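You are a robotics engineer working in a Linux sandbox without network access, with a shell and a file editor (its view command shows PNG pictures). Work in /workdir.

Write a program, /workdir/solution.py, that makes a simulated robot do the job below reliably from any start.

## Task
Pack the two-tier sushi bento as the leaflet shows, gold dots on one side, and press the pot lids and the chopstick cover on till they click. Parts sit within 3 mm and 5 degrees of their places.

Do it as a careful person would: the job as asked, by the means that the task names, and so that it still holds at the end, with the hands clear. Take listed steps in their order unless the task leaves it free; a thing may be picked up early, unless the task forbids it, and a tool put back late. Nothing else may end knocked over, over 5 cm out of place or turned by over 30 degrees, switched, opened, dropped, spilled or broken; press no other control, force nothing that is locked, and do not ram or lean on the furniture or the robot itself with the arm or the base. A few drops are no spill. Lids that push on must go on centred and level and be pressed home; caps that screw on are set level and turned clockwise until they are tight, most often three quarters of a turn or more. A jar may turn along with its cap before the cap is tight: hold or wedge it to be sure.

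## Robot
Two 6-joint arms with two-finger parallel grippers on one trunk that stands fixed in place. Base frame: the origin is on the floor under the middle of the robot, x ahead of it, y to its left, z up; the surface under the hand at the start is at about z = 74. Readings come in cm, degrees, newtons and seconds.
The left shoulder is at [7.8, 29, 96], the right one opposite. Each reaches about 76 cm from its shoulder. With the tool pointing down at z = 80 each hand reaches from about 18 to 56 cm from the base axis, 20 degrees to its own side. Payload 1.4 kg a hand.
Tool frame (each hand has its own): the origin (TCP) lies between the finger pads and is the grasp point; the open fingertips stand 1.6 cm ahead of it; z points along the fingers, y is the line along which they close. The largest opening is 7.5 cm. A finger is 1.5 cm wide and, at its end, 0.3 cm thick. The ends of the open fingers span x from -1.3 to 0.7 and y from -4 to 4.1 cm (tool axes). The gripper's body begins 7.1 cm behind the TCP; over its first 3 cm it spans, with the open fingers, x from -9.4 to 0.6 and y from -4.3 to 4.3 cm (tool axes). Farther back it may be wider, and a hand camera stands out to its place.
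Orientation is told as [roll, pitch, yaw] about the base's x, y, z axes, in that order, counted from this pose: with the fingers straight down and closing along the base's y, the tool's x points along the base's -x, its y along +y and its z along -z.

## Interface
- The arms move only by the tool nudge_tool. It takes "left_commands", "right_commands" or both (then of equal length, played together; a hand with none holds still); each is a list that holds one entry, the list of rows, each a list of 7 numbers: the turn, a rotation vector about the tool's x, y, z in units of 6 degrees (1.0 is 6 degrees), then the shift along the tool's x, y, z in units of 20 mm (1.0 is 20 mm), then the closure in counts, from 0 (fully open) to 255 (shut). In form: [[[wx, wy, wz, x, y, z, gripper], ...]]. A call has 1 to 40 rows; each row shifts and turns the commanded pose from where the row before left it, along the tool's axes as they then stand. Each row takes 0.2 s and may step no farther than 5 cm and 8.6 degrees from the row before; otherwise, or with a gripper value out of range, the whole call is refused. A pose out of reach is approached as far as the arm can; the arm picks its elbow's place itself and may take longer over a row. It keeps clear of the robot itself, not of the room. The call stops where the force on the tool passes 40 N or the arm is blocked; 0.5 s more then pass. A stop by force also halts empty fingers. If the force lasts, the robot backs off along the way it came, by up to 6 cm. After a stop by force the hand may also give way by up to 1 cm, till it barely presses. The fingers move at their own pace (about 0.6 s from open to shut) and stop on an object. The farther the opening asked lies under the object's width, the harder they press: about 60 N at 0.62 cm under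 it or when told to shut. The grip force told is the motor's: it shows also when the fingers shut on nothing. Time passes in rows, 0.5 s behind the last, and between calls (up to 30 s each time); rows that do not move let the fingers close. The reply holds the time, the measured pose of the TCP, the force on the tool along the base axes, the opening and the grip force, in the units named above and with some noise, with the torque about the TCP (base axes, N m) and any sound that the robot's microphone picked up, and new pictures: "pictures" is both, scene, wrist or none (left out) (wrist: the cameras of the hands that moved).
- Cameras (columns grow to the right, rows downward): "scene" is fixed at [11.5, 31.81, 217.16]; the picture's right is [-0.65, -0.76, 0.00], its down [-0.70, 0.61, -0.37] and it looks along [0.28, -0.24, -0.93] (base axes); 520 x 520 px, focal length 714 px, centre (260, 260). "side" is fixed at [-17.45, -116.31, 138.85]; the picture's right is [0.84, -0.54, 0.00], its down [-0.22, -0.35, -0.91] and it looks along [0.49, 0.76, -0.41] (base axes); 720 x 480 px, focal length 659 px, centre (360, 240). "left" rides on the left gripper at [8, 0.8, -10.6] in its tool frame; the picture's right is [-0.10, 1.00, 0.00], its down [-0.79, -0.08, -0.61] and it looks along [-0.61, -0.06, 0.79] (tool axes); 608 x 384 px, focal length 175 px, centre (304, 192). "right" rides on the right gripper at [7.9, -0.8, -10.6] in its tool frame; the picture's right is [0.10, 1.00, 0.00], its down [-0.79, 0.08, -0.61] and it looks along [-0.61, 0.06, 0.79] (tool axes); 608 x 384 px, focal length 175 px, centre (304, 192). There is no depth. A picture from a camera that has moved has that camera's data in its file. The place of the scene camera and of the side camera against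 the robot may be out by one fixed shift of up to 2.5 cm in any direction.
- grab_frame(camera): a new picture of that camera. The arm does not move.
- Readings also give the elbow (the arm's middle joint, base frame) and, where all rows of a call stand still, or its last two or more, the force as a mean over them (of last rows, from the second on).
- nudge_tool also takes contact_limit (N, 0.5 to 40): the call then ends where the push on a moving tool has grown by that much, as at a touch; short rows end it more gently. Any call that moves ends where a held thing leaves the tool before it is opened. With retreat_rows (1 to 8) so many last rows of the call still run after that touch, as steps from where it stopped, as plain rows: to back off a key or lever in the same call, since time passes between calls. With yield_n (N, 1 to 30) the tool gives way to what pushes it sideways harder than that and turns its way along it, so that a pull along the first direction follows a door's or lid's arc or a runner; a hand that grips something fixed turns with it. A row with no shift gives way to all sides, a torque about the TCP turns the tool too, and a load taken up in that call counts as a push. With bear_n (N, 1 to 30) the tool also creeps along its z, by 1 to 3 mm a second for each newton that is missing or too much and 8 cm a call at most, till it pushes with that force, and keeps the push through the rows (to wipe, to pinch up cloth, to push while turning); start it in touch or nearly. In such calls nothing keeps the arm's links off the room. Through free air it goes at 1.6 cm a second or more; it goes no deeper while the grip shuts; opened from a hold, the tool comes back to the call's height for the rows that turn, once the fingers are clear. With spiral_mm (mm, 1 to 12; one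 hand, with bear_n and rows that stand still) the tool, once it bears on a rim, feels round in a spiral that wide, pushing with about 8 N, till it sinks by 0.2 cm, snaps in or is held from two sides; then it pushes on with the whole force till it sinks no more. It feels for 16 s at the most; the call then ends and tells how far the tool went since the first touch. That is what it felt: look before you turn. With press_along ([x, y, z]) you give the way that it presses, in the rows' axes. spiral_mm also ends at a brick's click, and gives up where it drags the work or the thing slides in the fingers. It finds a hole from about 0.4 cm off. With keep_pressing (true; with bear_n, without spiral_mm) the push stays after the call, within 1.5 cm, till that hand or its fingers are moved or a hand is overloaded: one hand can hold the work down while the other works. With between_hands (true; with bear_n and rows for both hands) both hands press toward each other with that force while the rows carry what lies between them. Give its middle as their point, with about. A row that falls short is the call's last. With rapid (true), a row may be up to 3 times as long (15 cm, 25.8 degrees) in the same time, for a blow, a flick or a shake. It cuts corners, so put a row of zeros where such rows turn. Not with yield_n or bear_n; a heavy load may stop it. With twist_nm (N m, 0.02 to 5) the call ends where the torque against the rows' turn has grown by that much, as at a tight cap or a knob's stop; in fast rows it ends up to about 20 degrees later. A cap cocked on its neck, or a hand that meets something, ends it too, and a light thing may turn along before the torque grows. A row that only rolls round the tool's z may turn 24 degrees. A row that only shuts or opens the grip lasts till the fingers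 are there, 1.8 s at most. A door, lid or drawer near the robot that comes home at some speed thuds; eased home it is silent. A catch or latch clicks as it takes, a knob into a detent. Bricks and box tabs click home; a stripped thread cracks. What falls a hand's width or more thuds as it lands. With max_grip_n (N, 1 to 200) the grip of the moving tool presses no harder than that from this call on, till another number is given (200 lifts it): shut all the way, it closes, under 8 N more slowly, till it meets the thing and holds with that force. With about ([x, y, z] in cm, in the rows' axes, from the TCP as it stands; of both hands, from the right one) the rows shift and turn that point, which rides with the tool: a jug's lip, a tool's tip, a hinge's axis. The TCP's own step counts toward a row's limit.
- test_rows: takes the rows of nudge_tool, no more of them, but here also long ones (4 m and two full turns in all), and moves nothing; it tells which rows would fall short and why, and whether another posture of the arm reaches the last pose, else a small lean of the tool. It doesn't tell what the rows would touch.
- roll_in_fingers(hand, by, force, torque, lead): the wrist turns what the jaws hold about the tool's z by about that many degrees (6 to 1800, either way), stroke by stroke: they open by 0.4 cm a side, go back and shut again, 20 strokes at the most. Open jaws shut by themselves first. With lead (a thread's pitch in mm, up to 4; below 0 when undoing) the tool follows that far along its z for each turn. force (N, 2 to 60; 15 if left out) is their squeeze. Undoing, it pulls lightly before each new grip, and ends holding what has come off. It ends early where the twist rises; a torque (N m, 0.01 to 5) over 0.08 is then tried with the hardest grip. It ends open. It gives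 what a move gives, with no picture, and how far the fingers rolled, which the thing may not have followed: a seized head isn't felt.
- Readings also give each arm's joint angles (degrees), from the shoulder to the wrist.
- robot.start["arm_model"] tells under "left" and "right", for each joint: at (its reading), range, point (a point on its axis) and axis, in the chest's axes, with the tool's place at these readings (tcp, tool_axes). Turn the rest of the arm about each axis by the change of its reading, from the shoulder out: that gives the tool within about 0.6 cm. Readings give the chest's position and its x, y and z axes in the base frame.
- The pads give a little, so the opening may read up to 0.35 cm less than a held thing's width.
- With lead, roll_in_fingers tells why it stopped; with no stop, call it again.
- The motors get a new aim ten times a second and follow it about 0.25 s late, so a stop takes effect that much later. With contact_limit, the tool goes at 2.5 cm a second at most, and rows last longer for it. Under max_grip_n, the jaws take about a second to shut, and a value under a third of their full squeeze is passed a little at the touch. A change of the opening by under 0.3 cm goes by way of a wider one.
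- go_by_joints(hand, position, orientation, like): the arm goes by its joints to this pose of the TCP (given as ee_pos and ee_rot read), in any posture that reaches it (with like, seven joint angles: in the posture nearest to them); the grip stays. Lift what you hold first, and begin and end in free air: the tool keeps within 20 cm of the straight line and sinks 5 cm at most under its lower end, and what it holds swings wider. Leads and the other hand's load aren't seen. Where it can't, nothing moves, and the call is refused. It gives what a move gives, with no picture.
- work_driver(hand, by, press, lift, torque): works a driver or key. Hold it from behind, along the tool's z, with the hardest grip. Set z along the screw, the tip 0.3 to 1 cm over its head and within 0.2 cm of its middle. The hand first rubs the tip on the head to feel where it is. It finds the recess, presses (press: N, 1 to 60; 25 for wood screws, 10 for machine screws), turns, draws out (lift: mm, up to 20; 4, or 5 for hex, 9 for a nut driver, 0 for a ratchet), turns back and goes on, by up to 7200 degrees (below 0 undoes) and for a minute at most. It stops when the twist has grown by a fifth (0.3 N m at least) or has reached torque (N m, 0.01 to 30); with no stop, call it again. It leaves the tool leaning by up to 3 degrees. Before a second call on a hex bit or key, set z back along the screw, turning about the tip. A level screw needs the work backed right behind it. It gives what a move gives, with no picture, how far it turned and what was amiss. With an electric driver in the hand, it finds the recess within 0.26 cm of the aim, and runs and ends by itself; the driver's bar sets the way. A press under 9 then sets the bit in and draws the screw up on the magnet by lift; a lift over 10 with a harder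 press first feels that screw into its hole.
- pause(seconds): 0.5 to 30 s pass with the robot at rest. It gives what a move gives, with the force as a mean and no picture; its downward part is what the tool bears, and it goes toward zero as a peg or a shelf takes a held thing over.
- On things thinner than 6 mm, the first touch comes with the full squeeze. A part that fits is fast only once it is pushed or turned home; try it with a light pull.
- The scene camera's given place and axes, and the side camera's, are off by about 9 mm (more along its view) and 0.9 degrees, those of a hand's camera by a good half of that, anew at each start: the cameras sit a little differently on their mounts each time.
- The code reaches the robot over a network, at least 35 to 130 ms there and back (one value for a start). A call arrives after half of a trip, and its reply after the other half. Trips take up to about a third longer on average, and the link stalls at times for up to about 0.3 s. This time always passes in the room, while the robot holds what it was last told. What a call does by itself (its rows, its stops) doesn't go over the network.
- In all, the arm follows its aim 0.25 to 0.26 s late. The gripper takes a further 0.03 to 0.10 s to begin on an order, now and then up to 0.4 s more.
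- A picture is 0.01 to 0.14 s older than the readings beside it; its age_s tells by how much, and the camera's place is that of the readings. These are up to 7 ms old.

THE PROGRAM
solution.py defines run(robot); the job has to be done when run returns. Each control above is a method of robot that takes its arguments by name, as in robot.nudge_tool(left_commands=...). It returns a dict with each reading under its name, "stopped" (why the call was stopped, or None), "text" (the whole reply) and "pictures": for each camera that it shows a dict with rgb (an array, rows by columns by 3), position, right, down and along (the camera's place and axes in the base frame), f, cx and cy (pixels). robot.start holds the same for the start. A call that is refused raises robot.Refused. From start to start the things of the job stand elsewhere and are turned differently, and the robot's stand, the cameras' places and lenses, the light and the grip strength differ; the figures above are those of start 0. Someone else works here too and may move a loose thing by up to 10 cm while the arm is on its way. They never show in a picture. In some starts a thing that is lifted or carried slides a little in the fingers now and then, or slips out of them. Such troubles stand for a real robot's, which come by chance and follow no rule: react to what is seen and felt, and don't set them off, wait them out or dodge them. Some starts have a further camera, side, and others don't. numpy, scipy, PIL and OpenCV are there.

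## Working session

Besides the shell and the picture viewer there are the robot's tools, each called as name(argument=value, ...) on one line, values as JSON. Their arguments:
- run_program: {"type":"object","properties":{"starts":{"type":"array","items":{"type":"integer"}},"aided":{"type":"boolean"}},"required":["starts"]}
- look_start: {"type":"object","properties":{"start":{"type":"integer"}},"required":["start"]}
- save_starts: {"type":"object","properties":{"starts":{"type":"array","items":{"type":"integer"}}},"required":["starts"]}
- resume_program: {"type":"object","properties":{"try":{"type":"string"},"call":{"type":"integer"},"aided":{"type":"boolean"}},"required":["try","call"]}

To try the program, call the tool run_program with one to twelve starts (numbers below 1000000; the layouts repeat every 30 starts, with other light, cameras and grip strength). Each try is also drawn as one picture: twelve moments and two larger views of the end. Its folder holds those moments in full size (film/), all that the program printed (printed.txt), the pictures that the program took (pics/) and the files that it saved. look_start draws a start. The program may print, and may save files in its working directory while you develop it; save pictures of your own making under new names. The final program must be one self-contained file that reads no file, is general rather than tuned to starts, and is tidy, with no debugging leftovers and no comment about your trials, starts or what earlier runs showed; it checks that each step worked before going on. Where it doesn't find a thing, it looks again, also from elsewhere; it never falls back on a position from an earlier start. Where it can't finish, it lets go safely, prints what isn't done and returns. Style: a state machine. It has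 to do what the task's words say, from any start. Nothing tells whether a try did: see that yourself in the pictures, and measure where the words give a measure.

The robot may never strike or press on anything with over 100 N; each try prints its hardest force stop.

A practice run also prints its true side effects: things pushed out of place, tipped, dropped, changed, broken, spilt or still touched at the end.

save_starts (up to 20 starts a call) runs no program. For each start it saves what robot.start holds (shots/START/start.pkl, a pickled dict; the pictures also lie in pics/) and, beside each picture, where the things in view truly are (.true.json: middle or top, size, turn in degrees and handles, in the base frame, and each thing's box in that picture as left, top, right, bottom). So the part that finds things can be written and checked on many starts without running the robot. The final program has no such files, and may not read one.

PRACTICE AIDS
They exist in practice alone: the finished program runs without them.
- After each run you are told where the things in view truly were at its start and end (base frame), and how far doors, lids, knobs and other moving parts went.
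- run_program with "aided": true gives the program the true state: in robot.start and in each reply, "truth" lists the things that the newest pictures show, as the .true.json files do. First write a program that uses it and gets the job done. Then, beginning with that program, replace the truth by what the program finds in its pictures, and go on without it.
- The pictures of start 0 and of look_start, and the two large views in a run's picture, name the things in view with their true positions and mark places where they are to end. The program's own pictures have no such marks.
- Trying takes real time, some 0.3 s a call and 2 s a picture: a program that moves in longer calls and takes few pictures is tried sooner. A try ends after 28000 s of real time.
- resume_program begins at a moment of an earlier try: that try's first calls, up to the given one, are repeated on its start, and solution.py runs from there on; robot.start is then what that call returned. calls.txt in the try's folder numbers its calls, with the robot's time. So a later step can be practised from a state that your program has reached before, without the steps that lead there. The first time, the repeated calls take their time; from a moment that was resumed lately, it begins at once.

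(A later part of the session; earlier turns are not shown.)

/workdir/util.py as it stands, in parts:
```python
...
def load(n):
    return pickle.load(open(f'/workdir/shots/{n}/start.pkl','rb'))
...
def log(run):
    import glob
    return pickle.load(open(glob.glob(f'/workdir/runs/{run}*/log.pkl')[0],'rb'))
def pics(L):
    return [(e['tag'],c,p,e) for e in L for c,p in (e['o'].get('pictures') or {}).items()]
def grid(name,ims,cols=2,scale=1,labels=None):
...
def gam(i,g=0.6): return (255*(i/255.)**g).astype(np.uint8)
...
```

run_program(starts=[0,3,7,12,17,24,26,28], aided=true)

```text
start 0: the program ran to its end; ended at 196 s after 61 calls; force stops 0; side effects: none; picture: runs/007_start0/film.png
truly, at the start (base frame, cm): black bento tier middle [50.7, -9.5, 76.1], turned -85.0 degrees; red bento tier middle [61.1, -32.9, 76.4], turned -90.0 degrees; bento divider middle [39.4, 24.3, 75.9], turned -81.0 degrees; bento divider middle [42.6, 24.8, 75.9], turned -81.0 degrees; bento divider middle [45.7, 25.3, 75.9], turned -81.0 degrees; carrot maki middle [36.9, 11.5, 75.7], turned 100.0 degrees; carrot maki middle [57.5, 40.9, 75.3], turned 12.0 degrees; avocado maki middle [68.9, 4.6, 75.8], turned -159.0 degrees; avocado maki middle [56.5, 11.7, 75.9], turned 31.0 degrees; cabbage maki middle [60.4, 5.1, 75.9], turned 78.0 degrees; cabbage maki middle [43.2, 40.2, 75.3], turned 171.0 degrees; rice paper roll middle [65.9, 12.6, 76.1], turned -65.0 degrees; rice ball middle [46.1, 9.1, 75.7], turned 106.0 degrees; peanut sauce pot middle [34.2, -35.3, 75.1], turned 86.0 degrees; chilli sauce pot middle [65.1, -51.9, 75.1], turned -126.0 degrees; bento lid middle [44.7, -31.7, 75.2], turned -90.0 degrees
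truly, at the end (base frame, cm): black bento tier middle [50.7, -9.5, 76.1], turned -85.0 degrees; red bento tier middle [61.1, -32.9, 76.4], turned -90.0 degrees; bento divider middle [39.4, 24.3, 75.9], turned -81.0 degrees; bento divider middle [42.6, 24.8, 75.9], turned -81.0 degrees; bento divider middle [45.7, 25.3, 75.9], turned -81.0 degrees; carrot maki middle [36.9, 11.5, 75.7], turned 100.0 degrees; carrot maki middle [57.5, 40.9, 75.3], turned 12.0 degrees; avocado maki middle [68.9, 4.6, 75.8], turned -159.0 degrees; avocado maki middle [56.5, 11.7, 75.9], turned 31.0 degrees; cabbage maki middle [60.4, 5.1, 75.9], turned 78.0 degrees; cabbage maki middle [43.2, 40.2, 75.3], turned 171.0 degrees; rice paper roll middle [65.9, 12.6, 76.1], turned -65.0 degrees; rice ball middle [46.1, 9.1, 75.7], turned 106.0 degrees; peanut sauce pot middle [34.2, -35.3, 75.1], turned 86.0 degrees; chilli sauce pot middle [65.1, -51.9, 75.1], turned -126.0 degrees; bento lid middle [44.7, -31.7, 75.2], turned -90.0 degrees
 0.5] w 7.5 0.1 
 40  124.8 l cal      [47.83 -2.34 84.93] err [0.08 0.15 0.32] [-0.5  0.1  0.4] F [-0.9, 1.4, 0.0] w 7.5 0.2 
 41  127.4 l cal      [47.69 -0.87 85.93] err [-0.17 -0.11 -0.38] [ 0.4  0.4 -0.5] F [-1.1, 1.3, 0.4] w 7.5 0.2 
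 42  129.8 l cal      [47.4   0.73 89.31] err [ 0.06  0.08 -0.39] [0.2 0.4 0.3] F [-0.4, -0.2, 0.1] w 7.5 0.0 
 43  133.9 l cal      [49.89  0.29 89.15] err [ 0.05 -0.06  0.28] [ 0.1 -0.3 -0.1] F [-0.2, -0.5, 0.4] w 7.5 0.1 
 44  136.3 l cal      [34.8  12.02 87.94] err [ 0.2  -0.28 -0.04] [-0.1 -0.2 -0.3] F [1.8, -1.2, 0.1] w 7.5 0.2 
 45  140.1 l cal      [54.67 38.99 87.4 ] err [ 0.04 -0.19  0.01] [-0.2 -0.1  0. ] F [-0.9, -0.7, -0.3] w 7.5 0.1 
 46  145.5 l cal      [63.98  6.52 86.76] err [-0.02  0.06  0.15] [-0.2  0.3  0.4] F [-0.2, 1.0, 0.4] w 7.5 0.0 
 47  149.0 l cal      [51.3  13.06 88.17] err [ 0.17 -0.11 -0.19] [ 0.2 -0.2 -0.3] F [1.2, -1.1, -0.4] w 7.5 0.0 
 48  150.8 l cal      [54.8   5.8  84.37] err [-0.22  0.06 -0.04] [-0.1  0.3  0.2] F [-1.2, 1.2, -0.6] w 7.5 0.1 
 49  154.8 l cal      [43.56 39.25 89.27] err [-0.05 -0.13 -0.36] [0.2 0.5 0.3] F [-1.2, -0.5, -0.2] w 7.5 0.0 
 50  158.2 l cal      [60.56 14.93 88.7 ] err [-0.19  0.22  0.12] [ 0.  -0.  -0.2] F [-1.0, 0.2, 0.4] w 7.5 0.1 
 51  160.9 l cal      [41.9  10.18 87.14] err [ 0.   -0.04 -0.25] [0.1 0.6 0.4] F [1.5, 0.2, -0.1] w 7.5 0.0 
 52  165.1 l cal      [38.71 12.68 84.27] err [-0.04 -0.05  0.07] [-0.1 -0.3 -0.3] F [-1.1, 0.8, 0.4] w 7.5 0.1 
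 53  168.5 l cal      [52.02 39.94 88.14] err [-0.02 -0.18 -0.52] [-0.3  0.7  0.3] F [0.0, 0.2, -0.4] w 7.5 0.0 
 54  172.1 l cal      [64.92  8.12 87.07] err [ 0.15 -0.07  0.36] [-0.1 -0.1  0.4] F [-1.8, 1.7, -0.5] w 7.5 0.0 
 55  174.4 l cal      [50.54 12.56 83.99] err [ 0.03  0.23 -0.46] [-0.   0.6  0.2] F [1.2, -1.2, -0.6] w 7.5 0.0 
 56  176.6 l cal      [55.38  8.56 85.13] err [ 0.07 -0.03  0.11] [-0.2 -0.3  0.4] F [-1.3, 0.2, 0.3] w 7.5 0.1 
 57  181.0 l cal      [45.37 40.25 88.26] err [ 0.17 -0.09 -0.11] [-0.1 -0.1 -0.4] F [-0.8, -0.1, 0.0] w 7.5 0.1 
 58  186.4 l cal      [61.62 16.09 88.32] err [0.04 0.2  0.08] [-0.3  0.3  0.7] F [1.7, 0.4, 0.0] w 7.5 0.0 
 59  191.1 l cal      [42.4   9.57 86.18] err [ 0.23 -0.06 -0.12] [ 0.1  0.1 -0.1] F [0.8, -0.4, -0.6] w 7.5 0.2 
 60  192.1 l up       [39.48 11.2  88.7 ] err [-0.03  0.04 -0.44] [ 0.1  0.5 -0.1] F [1.8, -1.6, -0.6] w 7.5 0.1 
 61  196.3 l park     [18.03 41.95 99.69] err [ 0.03 -0.05 -0.31] [ 0.2  0.1 -0.2] F [0.2, 0.0, -1.3] w 7.5 0.0

start 3: the program ran to its end; ended at 190 s after 61 calls; force stops 0; side effects: none; picture: runs/007_start3/film.png
truly, at the start (base frame, cm): black bento tier middle [49.1, -21.3, 76.1], turned -95.0 degrees; red bento tier middle [56.7, -47.8, 76.4], turned -83.0 degrees; bento divider middle [30.4, 17.7, 75.9], turned -87.0 degrees; bento divider middle [33.5, 17.9, 75.9], turned -87.0 degrees; bento divider middle [36.7, 18.1, 75.9], turned -87.0 degrees; carrot maki middle [59.3, -2.1, 75.9], turned -13.0 degrees; carrot maki middle [44.2, 21.1, 75.6], turned 0.0 degrees; avocado maki middle [30.8, -7.4, 75.3], turned -135.0 degrees; avocado maki middle [29.9, 5.7, 75.3], turned 92.0 degrees; cabbage maki middle [53.2, -3.4, 75.9], turned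 -134.0 degrees; cabbage maki middle [56.2, 27.8, 75.3], turned -78.0 degrees; rice paper roll middle [43.4, -0.6, 75.5], turned 177.0 degrees; rice ball middle [46.6, 11.5, 75.9], turned 179.0 degrees; peanut sauce pot middle [31.7, -59.0, 75.1], turned 1.0 degrees; chilli sauce pot middle [44.5, -62.9, 75.1], turned 96.0 degrees; bento lid middle [38.8, -44.4, 75.2], turned -83.0 degrees
truly, at the end (base frame, cm): black bento tier middle [49.1, -21.3, 76.1], turned -95.0 degrees; red bento tier middle [56.7, -47.8, 76.4], turned -83.0 degrees; bento divider middle [30.4, 17.7, 75.9], turned -87.0 degrees; bento divider middle [33.5, 17.9, 75.9], turned -87.0 degrees; bento divider middle [36.7, 18.1, 75.9], turned -87.0 degrees; carrot maki middle [59.3, -2.1, 75.9], turned -13.0 degrees; carrot maki middle [44.2, 21.1, 75.6], turned 0.0 degrees; avocado maki middle [30.8, -7.4, 75.3], turned -135.0 degrees; avocado maki middle [29.9, 5.7, 75.3], turned 92.0 degrees; cabbage maki middle [53.2, -3.4, 75.9], turned -134.0 degrees; cabbage maki middle [56.2, 27.8, 75.3], turned -78.0 degrees; rice paper roll middle [43.4, -0.6, 75.5], turned 177.0 degrees; rice ball middle [46.6, 11.5, 75.9], turned 179.0 degrees; peanut sauce pot middle [31.7, -59.0, 75.1], turned 1.0 degrees; chilli sauce pot middle [44.5, -62.9, 75.1], turned 96.0 degrees; bento lid middle [38.8, -44.4, 75.2], turned -83.0 degrees
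 40  122.9 l cal      [49.09 -9.79 87.89] err [0.24 0.21 0.57] [-0.2 -0.7  0.1] F [-3.2, 3.0, -0.4] w 7.51 0.1 
 41  125.0 l cal      [ 45.96 -10.94  84.57] err [ 0.26 -0.07 -0.24] [-0.   0.5 -0.2] F [0.8, -0.8, -0.3] w 7.51 0.0 
 42  128.8 l cal      [ 46.14 -11.41  89.73] err [0.19 0.08 0.31] [-0.3 -0.1  0.6] F [0.0, 0.6, 0.2] w 7.51 0.0 
 43  132.3 l cal      [48.6  -9.31 89.12] err [-0.19  0.08 -0.43] [ 0.8  0.3 -0.2] F [-0.6, 0.8, -0.5] w 7.51 0.2 
 44  134.4 l cal      [56.31  1.14 85.29] err [ 0.03 -0.33 -0.06] [-0.   0.4 -0.1] F [1.0, -0.8, -0.1] w 7.51 0.0 
 45  137.4 l cal      [41.98 23.09 89.08] err [ 0.18 -0.27 -0.04] [-0.2  0.2 -0.1] F [0.6, -0.2, 0.1] w 7.51 0.0 
 46  140.9 l cal      [29.62 -5.34 89.8 ] err [0.13 0.01 0.18] [-0.4 -0.3 -0.2] F [-0.2, 1.8, -0.2] w 7.51 0.1 
 47  143.4 l cal      [26.85  8.13 85.23] err [-0.09 -0.21  0.03] [ 0.4  0.5 -0.1] F [0.4, -1.5, 0.3] w 7.51 0.1 
 48  146.4 l cal      [49.96 -0.86 89.7 ] err [-0.06 -0.02  0.32] [-0.1 -0.4 -0.2] F [-2.0, 0.0, 0.2] w 7.51 0.1 
 49  149.7 l cal      [49.12 28.44 85.56] err [-0.15 -0.2  -0.24] [ 0.1  0.5 -0.1] F [-2.0, 0.4, 0.7] w 7.51 0.1 
 50  153.0 l cal      [38.9   2.57 87.24] err [-0.1   0.25 -0.06] [0.6 0.3 0.2] F [-0.2, 1.0, -0.3] w 7.51 0.1 
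 51  157.4 l cal      [43.28 10.94 85.4 ] err [-0.05  0.04  0.11] [-0.3 -0.1  0.2] F [-0.5, 1.4, 0.8] w 7.51 0.0 
 52  161.5 l cal      [54.66  0.64 87.19] err [-0.05 -0.    0.16] [ 0.3 -0.3 -0.4] F [0.0, 0.4, 0.7] w 7.51 0.2 
 53  164.4 l cal      [42.55 21.59 85.1 ] err [-0.01 -0.03 -0.39] [-0.1  0.3  0.2] F [0.0, -0.2, 0.6] w 7.51 0.1 
 54  169.1 l cal      [28.29 -4.65 85.59] err [ 0.13  0.13 -0.08] [0.4 0.3 0.5] F [1.2, -0.2, 0.3] w 7.51 0.0 
 55  172.1 l cal      [30.19  3.51 89.25] err [-0.16 -0.17  0.16] [-0.2  0.1 -0.6] F [-1.1, 1.1, -0.6] w 7.51 0.0 
 56  177.0 l cal      [48.2  -3.1  88.95] err [-0.39 -0.08  0.08] [ 0.3  0.3 -0.6] F [-1.1, -0.3, 0.5] w 7.51 0.0 
 57  180.2 l cal      [50.08 27.84 88.88] err [-0.07 -0.23 -0.04] [0.1 0.5 0.2] F [0.5, 0.4, -1.1] w 7.51 0.0 
 58  183.3 l cal      [43.99  1.71 87.42] err [0.07 0.08 0.25] [-0.1 -0.4 -0.1] F [0.2, 0.6, -0.8] w 7.51 0.0 
 59  185.3 l cal      [42.58 14.15 89.08] err [-0.12 -0.1  -0.06] [0.5 0.6 0.2] F [0.3, 0.1, -0.1] w 7.51 0.1 
 60  186.4 l up       [40.18 14.67 90.28] err [-0.07 -0.12 -0.28] [0.3 0.5 0.1] F [-0.6, -0.4, -0.9] w 7.51 0.0 
 61  190.1 l park     [ 18.14  41.8  100.08] err [ 0.14 -0.2   0.08] [ 0.1 -0.   0.1] F [-0.1, -0.1, -0.9] w 7.51 0.0

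start 7: the program ran to its end; ended at 189 s after 61 calls; force stops 0; side effects: none; picture: runs/007_start7/film.png
truly, at the start (base frame, cm): black bento tier middle [46.2, -16.7, 76.1], turned -91.0 degrees; red bento tier middle [61.6, -41.4, 76.4], turned -89.0 degrees; bento divider middle [34.9, 23.3, 75.9], turned -100.0 degrees; bento divider middle [38.0, 22.7, 75.9], turned -100.0 degrees; bento divider middle [41.2, 22.1, 75.9], turned -100.0 degrees; carrot maki middle [37.9, -0.9, 75.8], turned 60.0 degrees; carrot maki middle [62.8, 18.6, 75.9], turned -128.0 degrees; avocado maki middle [28.6, 28.2, 75.3], turned -89.0 degrees; avocado maki middle [47.9, 28.7, 75.6], turned 63.0 degrees; cabbage maki middle [58.3, 3.6, 75.9], turned -97.0 degrees; cabbage maki middle [32.3, 7.0, 75.6], turned 66.0 degrees; rice paper roll middle [71.9, 19.8, 75.5], turned -172.0 degrees; rice ball middle [47.0, 6.5, 75.9], turned 15.0 degrees; peanut sauce pot middle [42.0, -57.7, 75.1], turned 164.0 degrees; chilli sauce pot middle [32.5, -37.9, 75.1], turned -124.0 degrees; bento lid middle [44.5, -40.7, 75.2], turned -85.0 degrees
truly, at the end (base frame, cm): black bento tier middle [46.2, -16.7, 76.1], turned -91.0 degrees; red bento tier middle [61.6, -41.4, 76.4], turned -89.0 degrees; bento divider middle [34.9, 23.3, 75.9], turned -100.0 degrees; bento divider middle [38.0, 22.7, 75.9], turned -100.0 degrees; bento divider middle [41.2, 22.1, 75.9], turned -100.0 degrees; carrot maki middle [37.9, -0.9, 75.8], turned 60.0 degrees; carrot maki middle [62.8, 18.6, 75.9], turned -128.0 degrees; avocado maki middle [28.6, 28.2, 75.3], turned -89.0 degrees; avocado maki middle [47.9, 28.7, 75.6], turned 63.0 degrees; cabbage maki middle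 [58.3, 3.6, 75.9], turned -97.0 degrees; cabbage maki middle [32.3, 7.0, 75.6], turned 66.0 degrees; rice paper roll middle [71.9, 19.8, 75.5], turned -172.0 degrees; rice ball middle [47.0, 6.5, 75.9], turned 15.0 degrees; peanut sauce pot middle [42.0, -57.7, 75.1], turned 164.0 degrees; chilli sauce pot middle [32.5, -37.9, 75.1], turned -124.0 degrees; bento lid middle [44.5, -40.7, 75.2], turned -85.0 degrees
 [0.8, -0.9, -0.7] w 7.5 0.1 
 40  112.8 l cal      [45.25 -7.23 88.56] err [0.06 0.02 0.19] [-0.3 -0.   0.2] F [-2.9, 2.3, -1.2] w 7.5 0.1 
 41  116.0 l cal      [42.67 -4.73 87.9 ] err [ 0.16  0.06 -0.34] [0.1 0.6 0.2] F [0.5, -1.2, 1.0] w 7.5 0.1 
 42  119.4 l cal      [44.48 -5.62 88.46] err [0.09 0.03 0.16] [ 0.  -0.4 -0.1] F [-1.1, 0.2, -0.1] w 7.5 0.0 
 43  122.4 l cal      [42.51 -4.87 85.42] err [ 0.05  0.1  -0.35] [0.3 0.6 0.1] F [1.0, -0.9, 0.1] w 7.5 0.2 
 44  126.7 l cal      [33.39 -1.46 86.66] err [ 0.05  0.07 -0.44] [ 0.2  0.5 -0.1] F [1.0, -1.6, 0.0] w 7.5 0.0 
 45  130.5 l cal      [60.29 22.05 88.94] err [0.   0.16 0.11] [0.2 0.1 0.2] F [-0.9, 0.2, 0.3] w 7.5 0.1 
 46  135.1 l cal      [30.13 28.02 89.79] err [ 0.34  0.06 -0.08] [ 0.4 -0.2  0.3] F [0.4, 0.4, 0.0] w 7.5 0.0 
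 47  139.7 l cal      [42.97 26.65 89.45] err [ 0.03 -0.15  0.23] [ 0.1  0.1 -0.5] F [-0.4, -0.5, -0.1] w 7.5 0.1 
 48  145.9 l cal      [53.44  5.94 88.86] err [ 0.01  0.15 -0.07] [-0.2  0.2  0.1] F [0.1, 0.8, -0.3] w 7.5 0.0 
 49  149.1 l cal      [32.    8.7  86.89] err [ 0.38 -0.12 -0.13] [ 0.2 -0.5 -0. ] F [0.3, -0.7, 0.6] w 7.5 0.1 
 50  152.7 l cal      [64.58 19.81 89.51] err [ 0.05 -0.12  0.15] [-0.4 -0.3 -0.4] F [-1.7, 0.8, 0.1] w 7.5 0.1 
 51  156.3 l cal      [43.72 11.95 84.98] err [ 0.19  0.17 -0.19] [0.2 0.2 0.6] F [0.9, -1.0, 0.7] w 7.5 0.0 
 52  158.6 l cal      [38.03  3.31 89.3 ] err [0.16 0.34 0.03] [ 0.1 -0.5 -0. ] F [-0.8, -0.1, 0.9] w 7.5 0.0 
 53  163.0 l cal      [58.15 17.6  89.06] err [-0.1  -0.06  0.07] [-0.   0.1 -0.3] F [0.2, -0.6, 0.2] w 7.5 0.0 
 54  166.4 l cal      [30.45 25.81 86.17] err [ 0.27  0.1  -0.21] [ 0.1 -0.3  0.5] F [0.3, -0.3, 0.2] w 7.5 0.0 
 55  170.4 l cal      [49.06 31.48 89.96] err [ 0.09  0.14 -0.02] [ 0.4 -0.3 -0.2] F [-3.1, -1.4, -0.7] w 7.5 0.1 
 56  173.6 l cal      [52.53  6.01 83.95] err [ 0.07 -0.01 -0.37] [-0.2  0.7  0.1] F [0.8, -1.0, -0.4] w 7.5 0.1 
 57  177.2 l cal      [33.56  7.2  84.64] err [ 0.34  0.02 -0.23] [ 0.1 -0.4  0.5] F [-0.3, 0.4, 0.1] w 7.5 0.1 
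 58  181.4 l cal      [64.76 20.44 87.91] err [-0.08 -0.01  0.07] [-0.   0.3 -0.7] F [-1.4, -0.3, 0.4] w 7.5 0.1 
 59  184.0 l cal      [45.74  8.6  88.62] err [ 0.25  0.15 -0.03] [ 0.2 -0.6  0.1] F [-0.6, 1.0, -0.2] w 7.5 0.0 
 60  185.4 l up       [38.15 11.79 89.23] err [ 0.32  0.06 -0.16] [0.  0.  0.2] F [1.4, -0.2, 0.6] w 7.5 0.0 
 61  189.4 l park     [18.18 41.82 99.72] err [ 0.18 -0.18 -0.28] [-0.3  0.1  0.1] F [-0.6, -0.5, -0.7] w 7.5 0.2

start 12: the program ran to its end; ended at 201 s after 61 calls; force stops 0; side effects: none; picture: runs/007_start12/film.png
truly, at the start (base frame, cm): black bento tier middle [39.2, -16.6, 76.1], turned -90.0 degrees; red bento tier middle [44.8, -43.8, 76.4], turned -89.0 degrees; bento divider middle [22.9, 24.2, 75.9], turned -102.0 degrees; bento divider middle [26.0, 23.6, 75.9], turned -102.0 degrees; bento divider middle [29.2, 22.9, 75.9], turned -102.0 degrees; carrot maki middle [44.8, 22.0, 75.9], turned 42.0 degrees; carrot maki middle [35.9, 31.6, 75.3], turned -141.0 degrees; avocado maki middle [53.0, 0.5, 75.7], turned -2.0 degrees; avocado maki middle [64.9, 13.6, 75.3], turned -143.0 degrees; cabbage maki middle [48.1, 9.6, 75.9], turned 13.0 degrees; cabbage maki middle [34.3, 12.9, 75.8], turned 174.0 degrees; rice paper roll middle [44.2, 0.6, 76.1], turned -82.0 degrees; rice ball middle [19.6, 5.2, 75.3], turned -54.0 degrees; peanut sauce pot middle [21.6, -61.8, 75.1], turned -30.0 degrees; chilli sauce pot middle [42.3, -62.2, 75.1], turned 74.0 degrees; bento lid middle [26.4, -40.8, 75.2], turned -98.0 degrees
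truly, at the end (base frame, cm): black bento tier middle [39.2, -16.6, 76.1], turned -90.0 degrees; red bento tier middle [44.8, -43.8, 76.4], turned -89.0 degrees; bento divider middle [22.9, 24.2, 75.9], turned -102.0 degrees; bento divider middle [26.0, 23.6, 75.9], turned -102.0 degrees; bento divider middle [29.2, 22.9, 75.9], turned -102.0 degrees; carrot maki middle [44.8, 22.0, 75.9], turned 42.0 degrees; carrot maki middle [35.9, 31.6, 75.3], turned -141.0 degrees; avocado maki middle [53.0, 0.5, 75.7], turned -2.0 degrees; avocado maki middle [64.9, 13.6, 75.3], turned -143.0 degrees; cabbage maki middle [48.1, 9.6, 75.9], turned 13.0 degrees; cabbage maki middle [34.3, 12.9, 75.8], turned 174.0 degrees; rice paper roll middle [44.2, 0.6, 76.1], turned -82.0 degrees; rice ball middle [19.6, 5.2, 75.3], turned -54.0 degrees; peanut sauce pot middle [21.6, -61.8, 75.1], turned -30.0 degrees; chilli sauce pot middle [42.3, -62.2, 75.1], turned 74.0 degrees; bento lid middle [26.4, -40.8, 75.2], turned -98.0 degrees
-0.5] w 7.49 0.0 
 40  132.9 l cal      [37.21 -6.43 87.88] err [-0.07  0.17  0.34] [-0.4  0.  -0.3] F [0.1, 0.4, -0.6] w 7.49 0.0 
 41  135.3 l cal      [35.13 -4.13 88.86] err [ 0.03 -0.   -0.02] [ 0.4 -0.1 -0.3] F [0.0, -0.8, 0.4] w 7.49 0.0 
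 42  137.5 l cal      [38.32 -4.57 86.17] err [ 0.02 -0.07  0.28] [-0.1 -0.3 -0.4] F [0.0, 0.2, -1.0] w 7.49 0.0 
 43  139.6 l cal      [38.99 -3.52 85.11] err [ 0.11 -0.03  0.49] [ 0.  -0.3  0.1] F [0.0, -0.7, 0.5] w 7.49 0.1 
 44  142.6 l cal      [43.54 23.79 88.08] err [-0.08  0.02  0.26] [-0.2 -0.2  0.3] F [-3.1, -0.4, -1.5] w 7.49 0.1 
 45  145.0 l cal      [35.25 29.42 88.84] err [-0.05 -0.09  0.18] [-0.1  0.4 -0.5] F [1.8, 0.6, 0.2] w 7.49 0.1 
 46  150.2 l cal      [47.5   1.64 84.59] err [-0.08  0.29  0.21] [0.4 0.2 0.3] F [-0.3, 1.0, -0.5] w 7.49 0.1 
 47  152.5 l cal      [58.38 10.66 89.32] err [0.01 0.03 0.29] [-0.5 -0.6 -0.2] F [-0.6, 0.6, 0.2] w 7.49 0.1 
 48  158.3 l cal      [48.1   9.57 89.04] err [0.05 0.04 0.18] [ 0.3 -0.2 -0.4] F [0.2, 0.6, 0.0] w 7.49 0.1 
 49  160.5 l cal      [32.64 12.02 84.8 ] err [0.29 0.23 0.02] [0.2 0.3 0.7] F [1.2, 0.3, 0.2] w 7.49 0.1 
 50  163.5 l cal      [38.97  4.45 85.63] err [-0.03  0.14 -0.11] [0.3 0.4 0.6] F [0.3, 1.0, 0.3] w 7.49 0.1 
 51  168.1 l cal      [22.33  6.44 86.3 ] err [ 0.3  -0.04  0.05] [ 0.3 -0.3  0.4] F [0.5, -0.3, 0.0] w 7.49 0.1 
 52  171.3 l cal      [42.85 19.94 88.7 ] err [-0.24 -0.04  0.33] [ 0.2  0.1 -0.4] F [-1.0, -0.5, -0.2] w 7.49 0.1 
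 53  173.6 l cal      [32.14 30.67 85.48] err [-0.17 -0.04  0.18] [ 0.1  0.1 -0.2] F [0.3, 0.0, 0.6] w 7.49 0.1 
 54  178.0 l cal      [47.    0.98 90.1 ] err [-0.02  0.18  0.27] [ 0.3 -0.4  0. ] F [-0.3, 1.1, -0.2] w 7.49 0.0 
 55  180.2 l cal      [57.23 12.42 87.6 ] err [-0.21 -0.1   0.29] [-0.4 -0.  -0.1] F [-0.8, 0.0, 0.9] w 7.49 0.0 
 56  182.4 l cal      [46.54 10.55 85.  ] err [ 0.26 -0.02 -0.03] [ 0.1 -0.2 -0.3] F [0.0, -0.9, 0.4] w 7.49 0.1 
 57  188.6 l cal      [34.72 13.47 89.12] err [ 0.12  0.01 -0.09] [0.1 0.3 0.5] F [0.4, -0.6, -0.9] w 7.49 0.1 
 58  191.7 l cal      [40.67  0.21 84.22] err [-0.12  0.23  0.17] [ 0.2  0.3 -0.2] F [0.0, 0.7, 0.4] w 7.49 0.1 
 59  194.1 l cal      [22.95  4.47 86.81] err [0.22 0.17 0.02] [ 0.4 -0.2  0.3] F [-0.5, 1.3, -0.2] w 7.49 0.1 
 60  195.5 l up       [26.48 -0.65 89.05] err [0.02 0.17 0.08] [0.5 0.  0.2] F [1.1, -0.6, -1.0] w 7.49 0.0 
 61  200.7 l park     [ 18.26  42.03 100.12] err [0.26 0.03 0.12] [ 0.1 -0.2 -0.6] F [0.1, -0.1, -0.6] w 7.49 0.1

start 17: the program ran to its end; ended at 181 s after 61 calls; force stops 0; side effects: none; picture: runs/007_start17/film.png
truly, at the start (base frame, cm): black bento tier middle [47.3, -31.7, 76.1], turned -94.0 degrees; red bento tier middle [65.7, -62.1, 76.4], turned 95.0 degrees; bento divider middle [31.4, 3.2, 75.9], turned -63.0 degrees; bento divider middle [34.2, 4.7, 75.9], turned -63.0 degrees; bento divider middle [37.1, 6.1, 75.9], turned -63.0 degrees; carrot maki middle [72.3, 3.4, 75.3], turned -16.0 degrees; carrot maki middle [41.5, -5.8, 75.6], turned -80.0 degrees; avocado maki middle [60.7, 2.5, 75.9], turned 104.0 degrees; avocado maki middle [68.9, 13.3, 75.3], turned -148.0 degrees; cabbage maki middle [54.8, 3.7, 75.9], turned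 175.0 degrees; cabbage maki middle [44.9, 11.4, 75.6], turned -144.0 degrees; rice paper roll middle [63.0, -9.2, 75.9], turned -39.0 degrees; rice ball middle [40.1, -14.3, 75.8], turned 116.0 degrees; peanut sauce pot middle [32.4, -69.6, 75.1], turned 15.0 degrees; chilli sauce pot middle [32.7, -77.2, 75.1], turned -156.0 degrees; bento lid middle [39.5, -54.0, 75.2], turned -90.0 degrees
truly, at the end (base frame, cm): black bento tier middle [47.3, -31.7, 76.1], turned -94.0 degrees; red bento tier middle [65.7, -62.1, 76.4], turned 95.0 degrees; bento divider middle [31.4, 3.2, 75.9], turned -63.0 degrees; bento divider middle [34.2, 4.7, 75.9], turned -63.0 degrees; bento divider middle [37.1, 6.1, 75.9], turned -63.0 degrees; carrot maki middle [72.3, 3.4, 75.3], turned -16.0 degrees; carrot maki middle [41.5, -5.8, 75.6], turned -80.0 degrees; avocado maki middle [60.7, 2.5, 75.9], turned 104.0 degrees; avocado maki middle [68.9, 13.3, 75.3], turned -148.0 degrees; cabbage maki middle [54.8, 3.7, 75.9], turned 175.0 degrees; cabbage maki middle [44.9, 11.4, 75.6], turned -144.0 degrees; rice paper roll middle [63.0, -9.2, 75.9], turned -39.0 degrees; rice ball middle [40.1, -14.3, 75.8], turned 116.0 degrees; peanut sauce pot middle [32.4, -69.6, 75.1], turned 15.0 degrees; chilli sauce pot middle [32.7, -77.2, 75.1], turned -156.0 degrees; bento lid middle [39.5, -54.0, 75.2], turned -90.0 degrees
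[ 45.77 -18.31  88.29] err [0.16 0.32 0.36] [0.4 0.  0. ] F [1.2, -0.3, 0.0] w 7.49 0.1 
 41  120.0 l cal      [ 44.26 -19.3   83.77] err [ 0.05  0.13 -0.25] [-0.   0.5  0.4] F [0.8, -0.6, 0.8] w 7.49 0.0 
 42  121.9 l cal      [ 47.68 -17.44  85.22] err [-0.03 -0.02 -0.22] [0.2 0.2 0.1] F [1.1, -0.2, -0.3] w 7.49 0.1 
 43  126.3 l cal      [ 44.96 -19.9   84.58] err [ 0.02 -0.    0.27] [-0.1 -0.3 -0.4] F [-0.3, 0.3, 0.2] w 7.49 0.1 
 44  129.7 l cal      [66.02  3.65 89.74] err [ 0.31 -0.28  0.73] [-0.2 -1.1 -0.1] F [-0.2, -0.5, 0.4] w 7.49 0.1 
 45  133.1 l cal      [35.55 -2.62 86.67] err [ 0.05  0.05 -0.15] [0.2 0.3 0.2] F [1.6, -0.1, 0.2] w 7.49 0.1 
 46  135.7 l cal      [54.66  4.78 85.29] err [-0.2  -0.29  0.3 ] [-0.3 -0.2  0.2] F [-1.4, 1.7, -0.1] w 7.49 0.0 
 47  137.7 l cal      [64.06 12.47 88.37] err [-0.19 -0.31  0.34] [-0.3  0.3 -0.2] F [-1.3, -0.2, -0.5] w 7.49 0.1 
 48  140.1 l cal      [51.07  7.94 87.22] err [ 0.06  0.19 -0.2 ] [0.1 0.1 0.4] F [-1.6, 0.8, -0.2] w 7.49 0.0 
 49  142.8 l cal      [40.39 14.25 85.24] err [-0.05  0.12 -0.12] [-0.1  0.3  0.2] F [1.6, 0.1, 1.0] w 7.49 0.1 
 50  145.8 l cal      [57.91 -7.65 88.66] err [0.35 0.1  0.89] [-0.1 -0.5 -0. ] F [0.6, -1.1, -0.5] w 7.49 0.0 
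 51  148.2 l cal      [ 39.23 -12.22  87.9 ] err [-0.14 -0.14 -0.56] [0.5 0.2 0.3] F [-0.1, 0.2, -0.1] w 7.49 0.0 
 52  151.4 l cal      [64.1   4.63 87.17] err [-0.3  -0.05  0.43] [-0.1  0.1 -0. ] F [-1.0, -0.1, 0.3] w 7.49 0.1 
 53  154.1 l cal      [40.44 -2.51 88.64] err [ 0.33 -0.26 -0.27] [-0.1 -0.6 -0.1] F [0.1, -0.2, -0.3] w 7.49 0.0 
 54  158.9 l cal      [57.44  5.3  86.34] err [-0.26 -0.32  0.09] [ 0.1  0.  -0.8] F [-0.7, -0.2, 0.2] w 7.49 0.0 
 55  161.9 l cal      [64.88 14.62 88.95] err [-0.22 -0.29  0.39] [-0.4 -0.1 -0. ] F [-1.1, -0.1, -0.3] w 7.49 0.0 
 56  165.3 l cal      [53.31  3.8  86.67] err [ 0.13 -0.19  0.26] [-0.4  0.1  0.3] F [1.5, -1.4, 0.4] w 7.49 0.0 
 57  168.9 l cal      [46.03 11.64 85.28] err [ 0.03 -0.12 -0.16] [ 0.3  0.1 -0.6] F [0.8, -0.4, 0.2] w 7.49 0.0 
 58  171.6 l cal      [55.17 -8.6  88.01] err [-0.29  0.15  0.38] [ 0.3  0.3 -0.1] F [-1.2, 1.1, 0.6] w 7.49 0.0 
 59  174.0 l cal      [ 37.27 -12.33  85.74] err [ 0.43 -0.12 -0.19] [-0.2 -0.   0.5] F [0.6, -1.7, -0.7] w 7.49 0.0 
 60  175.6 l up       [28.72 -0.88 88.97] err [ 0.22 -0.43 -0.07] [-0.5 -0.6 -0.1] F [1.4, -0.6, 0.6] w 7.49 0.1 
 61  180.8 l park     [ 17.98  41.63 100.  ] err [-0.02 -0.37  0.  ] [-0.2  0.3 -0.1] F [0.1, -1.7, -1.0] w 7.49 0.0

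start 24: the program ran to its end; ended at 209 s after 61 calls; force stops 0; side effects: none; picture: runs/007_start24/film.png
truly, at the start (base frame, cm): black bento tier middle [46.6, -32.4, 76.1], turned -90.0 degrees; red bento tier middle [63.6, -62.3, 76.4], turned -11.0 degrees; bento divider middle [38.7, 2.3, 75.9], turned -84.0 degrees; bento divider middle [41.9, 2.6, 75.9], turned -84.0 degrees; bento divider middle [45.0, 2.9, 75.9], turned -84.0 degrees; carrot maki middle [66.2, -3.1, 75.7], turned 154.0 degrees; carrot maki middle [31.9, -2.5, 75.3], turned 36.0 degrees; avocado maki middle [38.8, 18.2, 75.3], turned -5.0 degrees; avocado maki middle [41.6, -12.7, 75.6], turned 81.0 degrees; cabbage maki middle [58.3, 9.0, 75.9], turned -92.0 degrees; cabbage maki middle [30.4, 7.7, 75.3], turned -96.0 degrees; rice paper roll middle [67.0, 7.3, 75.9], turned -42.0 degrees; rice ball middle [54.9, -0.4, 75.9], turned 155.0 degrees; peanut sauce pot middle [29.2, -43.5, 75.1], turned 138.0 degrees; chilli sauce pot middle [48.2, -72.1, 75.1], turned -108.0 degrees; bento lid middle [41.4, -56.4, 75.2], turned -82.0 degrees
truly, at the end (base frame, cm): black bento tier middle [46.6, -32.4, 76.1], turned -90.0 degrees; red bento tier middle [63.6, -62.3, 76.4], turned -11.0 degrees; bento divider middle [38.7, 2.3, 75.9], turned -84.0 degrees; bento divider middle [41.9, 2.6, 75.9], turned -84.0 degrees; bento divider middle [45.0, 2.9, 75.9], turned -84.0 degrees; carrot maki middle [66.2, -3.1, 75.7], turned 154.0 degrees; carrot maki middle [31.9, -2.5, 75.3], turned 36.0 degrees; avocado maki middle [38.8, 18.2, 75.3], turned -5.0 degrees; avocado maki middle [41.6, -12.7, 75.6], turned 81.0 degrees; cabbage maki middle [58.3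, 9.0, 75.9], turned -92.0 degrees; cabbage maki middle [30.4, 7.7, 75.3], turned -96.0 degrees; rice paper roll middle [67.0, 7.3, 75.9], turned -42.0 degrees; rice ball middle [54.9, -0.4, 75.9], turned 155.0 degrees; peanut sauce pot middle [29.2, -43.5, 75.1], turned 138.0 degrees; chilli sauce pot middle [48.2, -72.1, 75.1], turned -108.0 degrees; bento lid middle [41.4, -56.4, 75.2], turned -82.0 degrees
.6 l cal      [ 41.38 -21.61  88.42] err [0.01 0.29 0.17] [ 0.2 -0.  -0.1] F [-0.7, 0.4, -0.5] w 7.53 0.1 
 41  131.6 l cal      [ 42.1  -20.52  87.1 ] err [-0.15  0.1   0.11] [-0.4 -0.1  0.3] F [-0.9, 0.4, 0.3] w 7.53 0.0 
 42  137.1 l cal      [ 44.96 -20.47  86.08] err [0.09 0.04 0.22] [-0.3 -0.   0.4] F [-0.1, 0.7, -0.2] w 7.53 0.0 
 43  143.3 l cal      [ 43.51 -21.59  83.95] err [-0.12  0.04 -0.19] [ 0.3 -0.1 -0.4] F [-0.6, 0.3, 1.2] w 7.53 0.0 
 44  147.3 l cal      [60.98 -1.94 86.56] err [-0.29 -0.13 -0.58] [-0.1  0.8 -0. ] F [-0.8, -0.5, 0.2] w 7.53 0.0 
 45  150.5 l cal      [31.58  2.19 83.97] err [ 0.31  0.18 -0.08] [ 0.3 -0.1  0.2] F [0.4, -0.4, 0.3] w 7.53 0.1 
 46  153.7 l cal      [38.83 18.14 87.23] err [-0.05 -0.06  0.17] [-0.4 -0.1 -0.8] F [-0.8, 0.7, 0.8] w 7.53 0.0 
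 47  157.3 l cal      [39.94 -8.93 86.86] err [-0.4   0.31  0.01] [-0.1  0.2  0.4] F [-0.6, 1.2, 0.0] w 7.53 0.0 
 48  162.2 l cal      [51.95 10.07 87.13] err [-0.12  0.09 -0.4 ] [ 0.5  0.2 -0.2] F [0.6, -0.7, 0.1] w 7.53 0.1 
 49  168.2 l cal      [28.5   5.82 88.2 ] err [ 0.03  0.03 -0.15] [0.  0.3 0.7] F [0.6, 0.5, -0.4] w 7.53 0.1 
 50  171.9 l cal      [61.79  6.25 87.11] err [-0.3  -0.08  0.13] [-0.3 -0.1 -0.5] F [2.2, -1.3, 0.6] w 7.53 0.1 
 51  174.0 l cal      [50.36 -0.67 86.33] err [ 0.09  0.25 -0.29] [0.3 0.  0.3] F [1.3, -1.4, -1.0] w 7.53 0.0 
 52  176.6 l cal      [61.33  0.11 85.72] err [-0.04 -0.02  0.24] [ 0.2 -0.5 -0.3] F [-1.8, 1.1, -1.0] w 7.53 0.1 
 53  180.2 l cal      [31.29 -2.6  84.11] err [0.08 0.03 0.02] [-0.1 -0.2 -0.4] F [-0.2, -0.1, 0.0] w 7.53 0.1 
 54  183.2 l cal      [37.99 21.81 86.1 ] err [ 0.02  0.08 -0.26] [ 0.4  0.2 -0.2] F [0.8, 0.0, 0.4] w 7.53 0.0 
 55  187.1 l cal      [39.71 -9.61 86.4 ] err [-0.17  0.3   0.26] [-0.4  0.1 -0. ] F [-1.0, 0.4, -0.8] w 7.53 0.1 
 56  190.1 l cal      [56.21  9.61 88.63] err [-0.18 -0.02  0.34] [-0.4  0.1  0.3] F [-0.9, 0.2, -0.5] w 7.53 0.0 
 57  193.1 l cal      [30.69  7.13 87.07] err [-0.09  0.06  0.1 ] [0.2 0.1 0. ] F [0.9, -1.0, 0.1] w 7.53 0.1 
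 58  196.6 l cal      [62.29 10.54 87.01] err [-0.31 -0.04  0.15] [-0.1  0.5  0.2] F [-0.6, 0.7, 0.0] w 7.53 0.0 
 59  202.4 l cal      [51.85 -0.98 88.13] err [0.17 0.09 0.29] [-0.1 -0.5 -0.2] F [-1.4, 0.9, 0.5] w 7.53 0.0 
 60  204.2 l up       [38.62  6.42 90.03] err [ 0.09  0.03 -0.11] [ 0.1  0.  -0.1] F [0.9, -0.1, -0.6] w 7.53 0.1 
 61  208.6 l park     [18.15 41.67 99.68] err [ 0.15 -0.33 -0.32] [-0.5  0.6 -1.2] F [-0.1, 1.2, -0.7] w 7.53 0.0

start 26: the program ran to its end; ended at 206 s after 61 calls; force stops 0; side effects: none; picture: runs/007_start26/film.png
truly, at the start (base frame, cm): black bento tier middle [48.0, -30.1, 76.1], turned -87.0 degrees; red bento tier middle [62.6, -64.6, 76.4], turned 180.0 degrees; bento divider middle [33.9, 4.2, 75.9], turned -58.0 degrees; bento divider middle [36.6, 6.0, 75.9], turned -58.0 degrees; bento divider middle [39.3, 7.7, 75.9], turned -58.0 degrees; carrot maki middle [38.5, -9.1, 75.8], turned -178.0 degrees; carrot maki middle [69.3, -3.6, 75.3], turned -167.0 degrees; avocado maki middle [44.6, -7.7, 75.6], turned 94.0 degrees; avocado maki middle [44.6, -15.5, 75.7], turned -82.0 degrees; cabbage maki middle [52.6, 15.3, 75.3], turned 95.0 degrees; cabbage maki middle [32.7, -6.3, 75.6], turned -35.0 degrees; rice paper roll middle [59.3, -13.0, 76.1], turned 112.0 degrees; rice ball middle [48.3, 5.6, 75.9], turned -147.0 degrees; peanut sauce pot middle [33.1, -74.8, 75.1], turned 173.0 degrees; chilli sauce pot middle [50.4, -51.4, 75.1], turned -74.0 degrees; bento lid middle [38.2, -58.3, 75.2], turned -86.0 degrees
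truly, at the end (base frame, cm): black bento tier middle [48.0, -30.1, 76.1], turned -87.0 degrees; red bento tier middle [62.6, -64.6, 76.4], turned 180.0 degrees; bento divider middle [33.9, 4.2, 75.9], turned -58.0 degrees; bento divider middle [36.6, 6.0, 75.9], turned -58.0 degrees; bento divider middle [39.3, 7.7, 75.9], turned -58.0 degrees; carrot maki middle [38.5, -9.1, 75.8], turned -178.0 degrees; carrot maki middle [69.3, -3.6, 75.3], turned -167.0 degrees; avocado maki middle [44.6, -7.7, 75.6], turned 94.0 degrees; avocado maki middle [44.6, -15.5, 75.7], turned -82.0 degrees; cabbage maki middle [52.6, 15.3, 75.3], turned 95.0 degrees; cabbage maki middle [32.7, -6.3, 75.6], turned -35.0 degrees; rice paper roll middle [59.3, -13.0, 76.1], turned 112.0 degrees; rice ball middle [48.3, 5.6, 75.9], turned -147.0 degrees; peanut sauce pot middle [33.1, -74.8, 75.1], turned 173.0 degrees; chilli sauce pot middle [50.4, -51.4, 75.1], turned -74.0 degrees; bento lid middle [38.2, -58.3, 75.2], turned -86.0 degrees
.2 l cal      [ 45.15 -19.02  84.89] err [0.08 0.07 0.29] [-0.5  0.1  0.3] F [-0.4, 1.2, 0.1] w 7.51 0.0 
 41  126.6 l cal      [ 44.17 -20.    84.64] err [-0.08  0.14 -0.43] [ 0.9 -0.2 -0.3] F [0.9, -1.7, 0.3] w 7.51 0.1 
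 42  131.3 l cal      [ 43.49 -19.9   85.59] err [-0.17 -0.14  0.21] [-0.2 -0.2 -0.4] F [-0.7, -0.2, 0.0] w 7.51 0.1 
 43  132.6 l cal      [ 42.62 -20.64  85.19] err [0.13 0.21 0.45] [-0.2 -0.3 -0.2] F [0.8, 0.0, 0.4] w 7.51 0.0 
 44  136.0 l cal      [36.4  -8.94 86.6 ] err [ 0.13  0.07 -0.31] [0.  0.2 0.5] F [0.0, -0.8, 0.0] w 7.51 0.1 
 45  140.5 l cal      [65.23  0.52 89.7 ] err [ 0.13 -0.01  0.38] [ 0.1 -0.5 -0.3] F [-1.9, 0.4, -0.5] w 7.51 0.0 
 46  146.3 l cal      [40.93 -7.16 86.17] err [ 0.07  0.08 -0.2 ] [0.1 0.4 0.2] F [0.0, -0.8, 0.5] w 7.51 0.0 
 47  148.0 l cal      [ 41.69 -11.41  89.01] err [-0.08  0.16 -0.34] [ 0.9 -0.2 -0.5] F [0.5, -0.1, -0.1] w 7.51 0.1 
 48  151.1 l cal      [49.15 13.86 86.27] err [ 0.08 -0.18 -0.19] [-0.2  0.2 -0.2] F [1.2, -0.5, 0.9] w 7.51 0.0 
 49  155.7 l cal      [33.57  0.15 85.01] err [ 0.14  0.19 -0.18] [ 0.7  0.  -0.2] F [0.3, 0.3, -0.5] w 7.51 0.0 
 50  160.6 l cal      [55.33 -8.54 88.17] err [0.03 0.08 0.25] [-0.5  0.   0.3] F [-0.8, 0.7, -0.5] w 7.51 0.1 
 51  165.2 l cal      [46.22  7.56 88.76] err [ 0.12 -0.19 -0.13] [-0.1 -0.  -0.6] F [-0.2, -0.4, -0.6] w 7.51 0.1 
 52  169.5 l cal      [35.31 -3.98 86.79] err [ 0.18  0.18 -0.2 ] [0.3 0.3 0.5] F [0.1, -0.3, 0.1] w 7.51 0.0 
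 53  173.7 l cal      [63.96 -1.32 87.14] err [ 0.13 -0.08  0.43] [-0.1 -0.8 -0.3] F [-2.9, 1.9, -0.2] w 7.51 0.1 
 54  179.8 l cal      [43.72 -5.81 89.36] err [ 0.14 -0.   -0.33] [0.  0.1 0.4] F [1.2, 0.5, 0.6] w 7.51 0.0 
 55  184.1 l cal      [ 39.59 -10.19  87.09] err [ 0.16  0.15 -0.19] [ 0.7  0.1 -0.2] F [0.6, -0.5, 0.1] w 7.51 0.0 
 56  188.5 l cal      [52.64 14.89 87.79] err [0.15 0.01 0.12] [-0.1 -0.5 -0.4] F [0.5, 0.2, 1.1] w 7.51 0.2 
 57  191.8 l cal      [32.75 -6.31 84.35] err [ 0.   -0.03 -0.07] [0.1 0.3 0.3] F [2.4, -2.4, 0.5] w 7.51 0.1 
 58  197.4 l cal      [ 53.33 -12.75  89.69] err [-0.01  0.11  0.21] [-0.5  0.1  0.3] F [-1.3, 2.0, 0.3] w 7.51 0.1 
 59  200.1 l cal      [48.52  6.33 85.32] err [ 0.07 -0.   -0.21] [ 0.4  0.2 -0.6] F [-0.5, 0.8, -0.9] w 7.51 0.0 
 60  201.5 l up       [40.89 11.49 89.66] err [ 0.16 -0.04 -0.13] [ 0.6  0.2 -0. ] F [1.2, -0.7, -1.0] w 7.51 0.0 
 61  206.2 l park     [18.08 41.98 99.85] err [ 0.08 -0.02 -0.15] [-0.1  0.3 -0.5] F [0.2, 0.1, -0.4] w 7.51 0.0

start 28: the program ran to its end; ended at 185 s after 61 calls; force stops 0; side effects: none; picture: runs/007_start28/film.png
truly, at the start (base frame, cm): black bento tier middle [48.9, -10.2, 76.1], turned -91.0 degrees; red bento tier middle [59.5, -34.2, 76.4], turned -83.0 degrees; bento divider middle [33.3, 28.2, 75.9], turned -60.0 degrees; bento divider middle [36.1, 29.8, 75.9], turned -60.0 degrees; bento divider middle [38.8, 31.4, 75.9], turned -60.0 degrees; carrot maki middle [54.3, 38.4, 75.3], turned 29.0 degrees; carrot maki middle [52.0, 5.4, 75.9], turned 118.0 degrees; avocado maki middle [68.8, 13.8, 75.3], turned -126.0 degrees; avocado maki middle [50.2, 18.6, 75.9], turned -144.0 degrees; cabbage maki middle [60.1, 3.7, 75.7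], turned 117.0 degrees; cabbage maki middle [54.7, 30.6, 75.9], turned -74.0 degrees; rice paper roll middle [63.2, 21.9, 75.5], turned 180.0 degrees; rice ball middle [39.2, 7.5, 75.8], turned -110.0 degrees; peanut sauce pot middle [29.5, -58.2, 75.1], turned -70.0 degrees; chilli sauce pot middle [35.8, -50.9, 75.1], turned -77.0 degrees; bento lid middle [40.5, -33.3, 75.2], turned -96.0 degrees
truly, at the end (base frame, cm): black bento tier middle [48.9, -10.2, 76.1], turned -91.0 degrees; red bento tier middle [59.5, -34.2, 76.4], turned -83.0 degrees; bento divider middle [33.3, 28.2, 75.9], turned -60.0 degrees; bento divider middle [36.1, 29.8, 75.9], turned -60.0 degrees; bento divider middle [38.8, 31.4, 75.9], turned -60.0 degrees; carrot maki middle [54.3, 38.4, 75.3], turned 29.0 degrees; carrot maki middle [52.0, 5.4, 75.9], turned 118.0 degrees; avocado maki middle [68.8, 13.8, 75.3], turned -126.0 degrees; avocado maki middle [50.2, 18.6, 75.9], turned -144.0 degrees; cabbage maki middle [60.1, 3.7, 75.7], turned 117.0 degrees; cabbage maki middle [54.7, 30.6, 75.9], turned -74.0 degrees; rice paper roll middle [63.2, 21.9, 75.5], turned 180.0 degrees; rice ball middle [39.2, 7.5, 75.8], turned -110.0 degrees; peanut sauce pot middle [29.5, -58.2, 75.1], turned -70.0 degrees; chilli sauce pot middle [35.8, -50.9, 75.1], turned -77.0 degrees; bento lid middle [40.5, -33.3, 75.2], turned -96.0 degrees
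119.1 l cal      [44.39  1.15 85.56] err [-0.13  0.42 -0.04] [0.4 0.  0.3] F [-0.6, 0.0, -0.7] w 7.49 0.1 
 41  124.5 l cal      [45.48 -0.47 88.  ] err [-0.01  0.2   0.19] [-0.  -0.3  0.6] F [-0.7, -0.2, -0.9] w 7.49 0.0 
 42  127.8 l cal      [45.36 -2.01 89.82] err [-0.1   0.19  0.09] [ 0.2  0.1 -0.3] F [-0.4, 1.5, 0.1] w 7.49 0.1 
 43  130.8 l cal      [44.94  0.23 87.11] err [-0.08 -0.08 -0.23] [0.5 0.2 0. ] F [0.7, -0.6, -0.2] w 7.49 0.1 
 44  134.6 l cal      [52.62 37.98 86.59] err [ 0.1  -0.07  0.11] [ 0.3 -0.1  0.2] F [-0.9, -0.3, -1.0] w 7.49 0.1 
 45  138.6 l cal      [48.89  7.64 87.69] err [-0.03  0.25 -0.27] [0.3 0.4 0.8] F [0.7, 0.0, 0.2] w 7.49 0.1 
 46  140.9 l cal      [63.71 13.78 87.67] err [-0.14 -0.19  0.38] [ 0.1 -0.1 -0.5] F [-0.9, 0.7, -0.1] w 7.49 0.0 
 47  143.1 l cal      [49.75 19.51 88.08] err [-0.21  0.06 -0.11] [ 0.5 -0.1  0.2] F [-1.0, 0.1, 0.5] w 7.49 0.1 
 48  145.7 l cal      [54.66  4.23 89.4 ] err [-0.14  0.07 -0.3 ] [-0.1  0.3  0.2] F [-0.1, -0.3, 0.3] w 7.49 0.1 
 49  151.1 l cal      [50.7  31.94 88.13] err [ 0.03 -0.12 -0.21] [0.2 0.2 0. ] F [0.8, 0.0, -0.7] w 7.49 0.0 
 50  153.3 l cal      [60.41 21.27 87.59] err [-0.11 -0.03  0.16] [-0.4 -0.2  0. ] F [-0.8, 0.8, -0.9] w 7.49 0.1 
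 51  156.4 l cal      [37.99  8.26 87.34] err [ 0.04 -0.   -0.08] [ 0.2 -0.3  0.4] F [-0.6, 0.2, -0.4] w 7.49 0.0 
 52  159.8 l cal      [51.48 39.53 86.79] err [-0.02 -0.16 -0.13] [-0.2  0.2  0.2] F [-0.1, -0.5, 1.2] w 7.49 0.1 
 53  163.2 l cal      [46.9   7.55 85.52] err [-0.02  0.1  -0.09] [ 0.2  0.4 -0.1] F [-0.8, 0.7, -0.3] w 7.49 0.1 
 54  165.8 l cal      [65.52 16.22 83.38] err [-0.72  0.18 -0.95] [0.6 2.  0. ] F [-0.9, -0.2, -0.7] w 7.49 0.0 
 55  168.6 l cal      [49.43 15.34 85.88] err [-0.03 -0.   -0.35] [-0.1  0.4  0. ] F [-2.9, 1.3, 0.5] w 7.49 0.0 
 56  171.4 l cal      [55.67  5.48 87.84] err [0.06 0.25 0.27] [ 0.3 -0.1  0.6] F [-0.5, 0.6, 0.3] w 7.49 0.2 
 57  174.4 l cal      [54.68 30.84 84.96] err [-0.12 -0.11  0.29] [-0.  -0.4 -0.3] F [-2.0, -0.3, -0.1] w 7.49 0.2 
 58  176.4 l cal      [59.72 23.15 88.22] err [-0.21 -0.05 -0.21] [-0.1  0.6 -0.2] F [0.4, 0.6, 0.8] w 7.49 0.1 
 59  179.6 l cal      [35.52  7.15 84.72] err [ 0.19  0.09 -0.08] [ 0.2 -0.2  0.2] F [-0.6, -0.9, -0.8] w 7.49 0.1 
 60  180.7 l up       [36.56  6.39 89.49] err [ 0.01  0.07 -0.34] [0.2 0.3 0.4] F [-0.4, 0.8, -0.5] w 7.49 0.0 
 61  185.1 l park     [18.02 41.98 99.66] err [ 0.02 -0.02 -0.34] [-0.1  0.2 -0. ] F [0.3, -0.4, -0.5] w 7.49 0.0
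```

```bash
cd /workdir && cat >> util.py <<'E'
def rlog(run,st):
    return pickle.load(open(f'/workdir/runs/{run}_start{st}/log.pkl','rb'))
S7=[0,3,7,12,17,24,26,28]
E
cat > t1.py <<'E'
from util import *
ims=[];g=[]
for st in S7:
    P=pics(rlog('007',st))
    ims.append([p['rgb'] for t,c,p,e in P if t=='park'][0])
    for h in ('right','left'):
        g.append([p['rgb'] for t,c,p,e in P if t=='grip' and c==h][-1][110:,100:520])
grid('a',ims[:6],3,1.1,S7)
grid('b',[gam(i,.7) for i in g],4,1)
E
python t1.py
```

```text
(no output)
```

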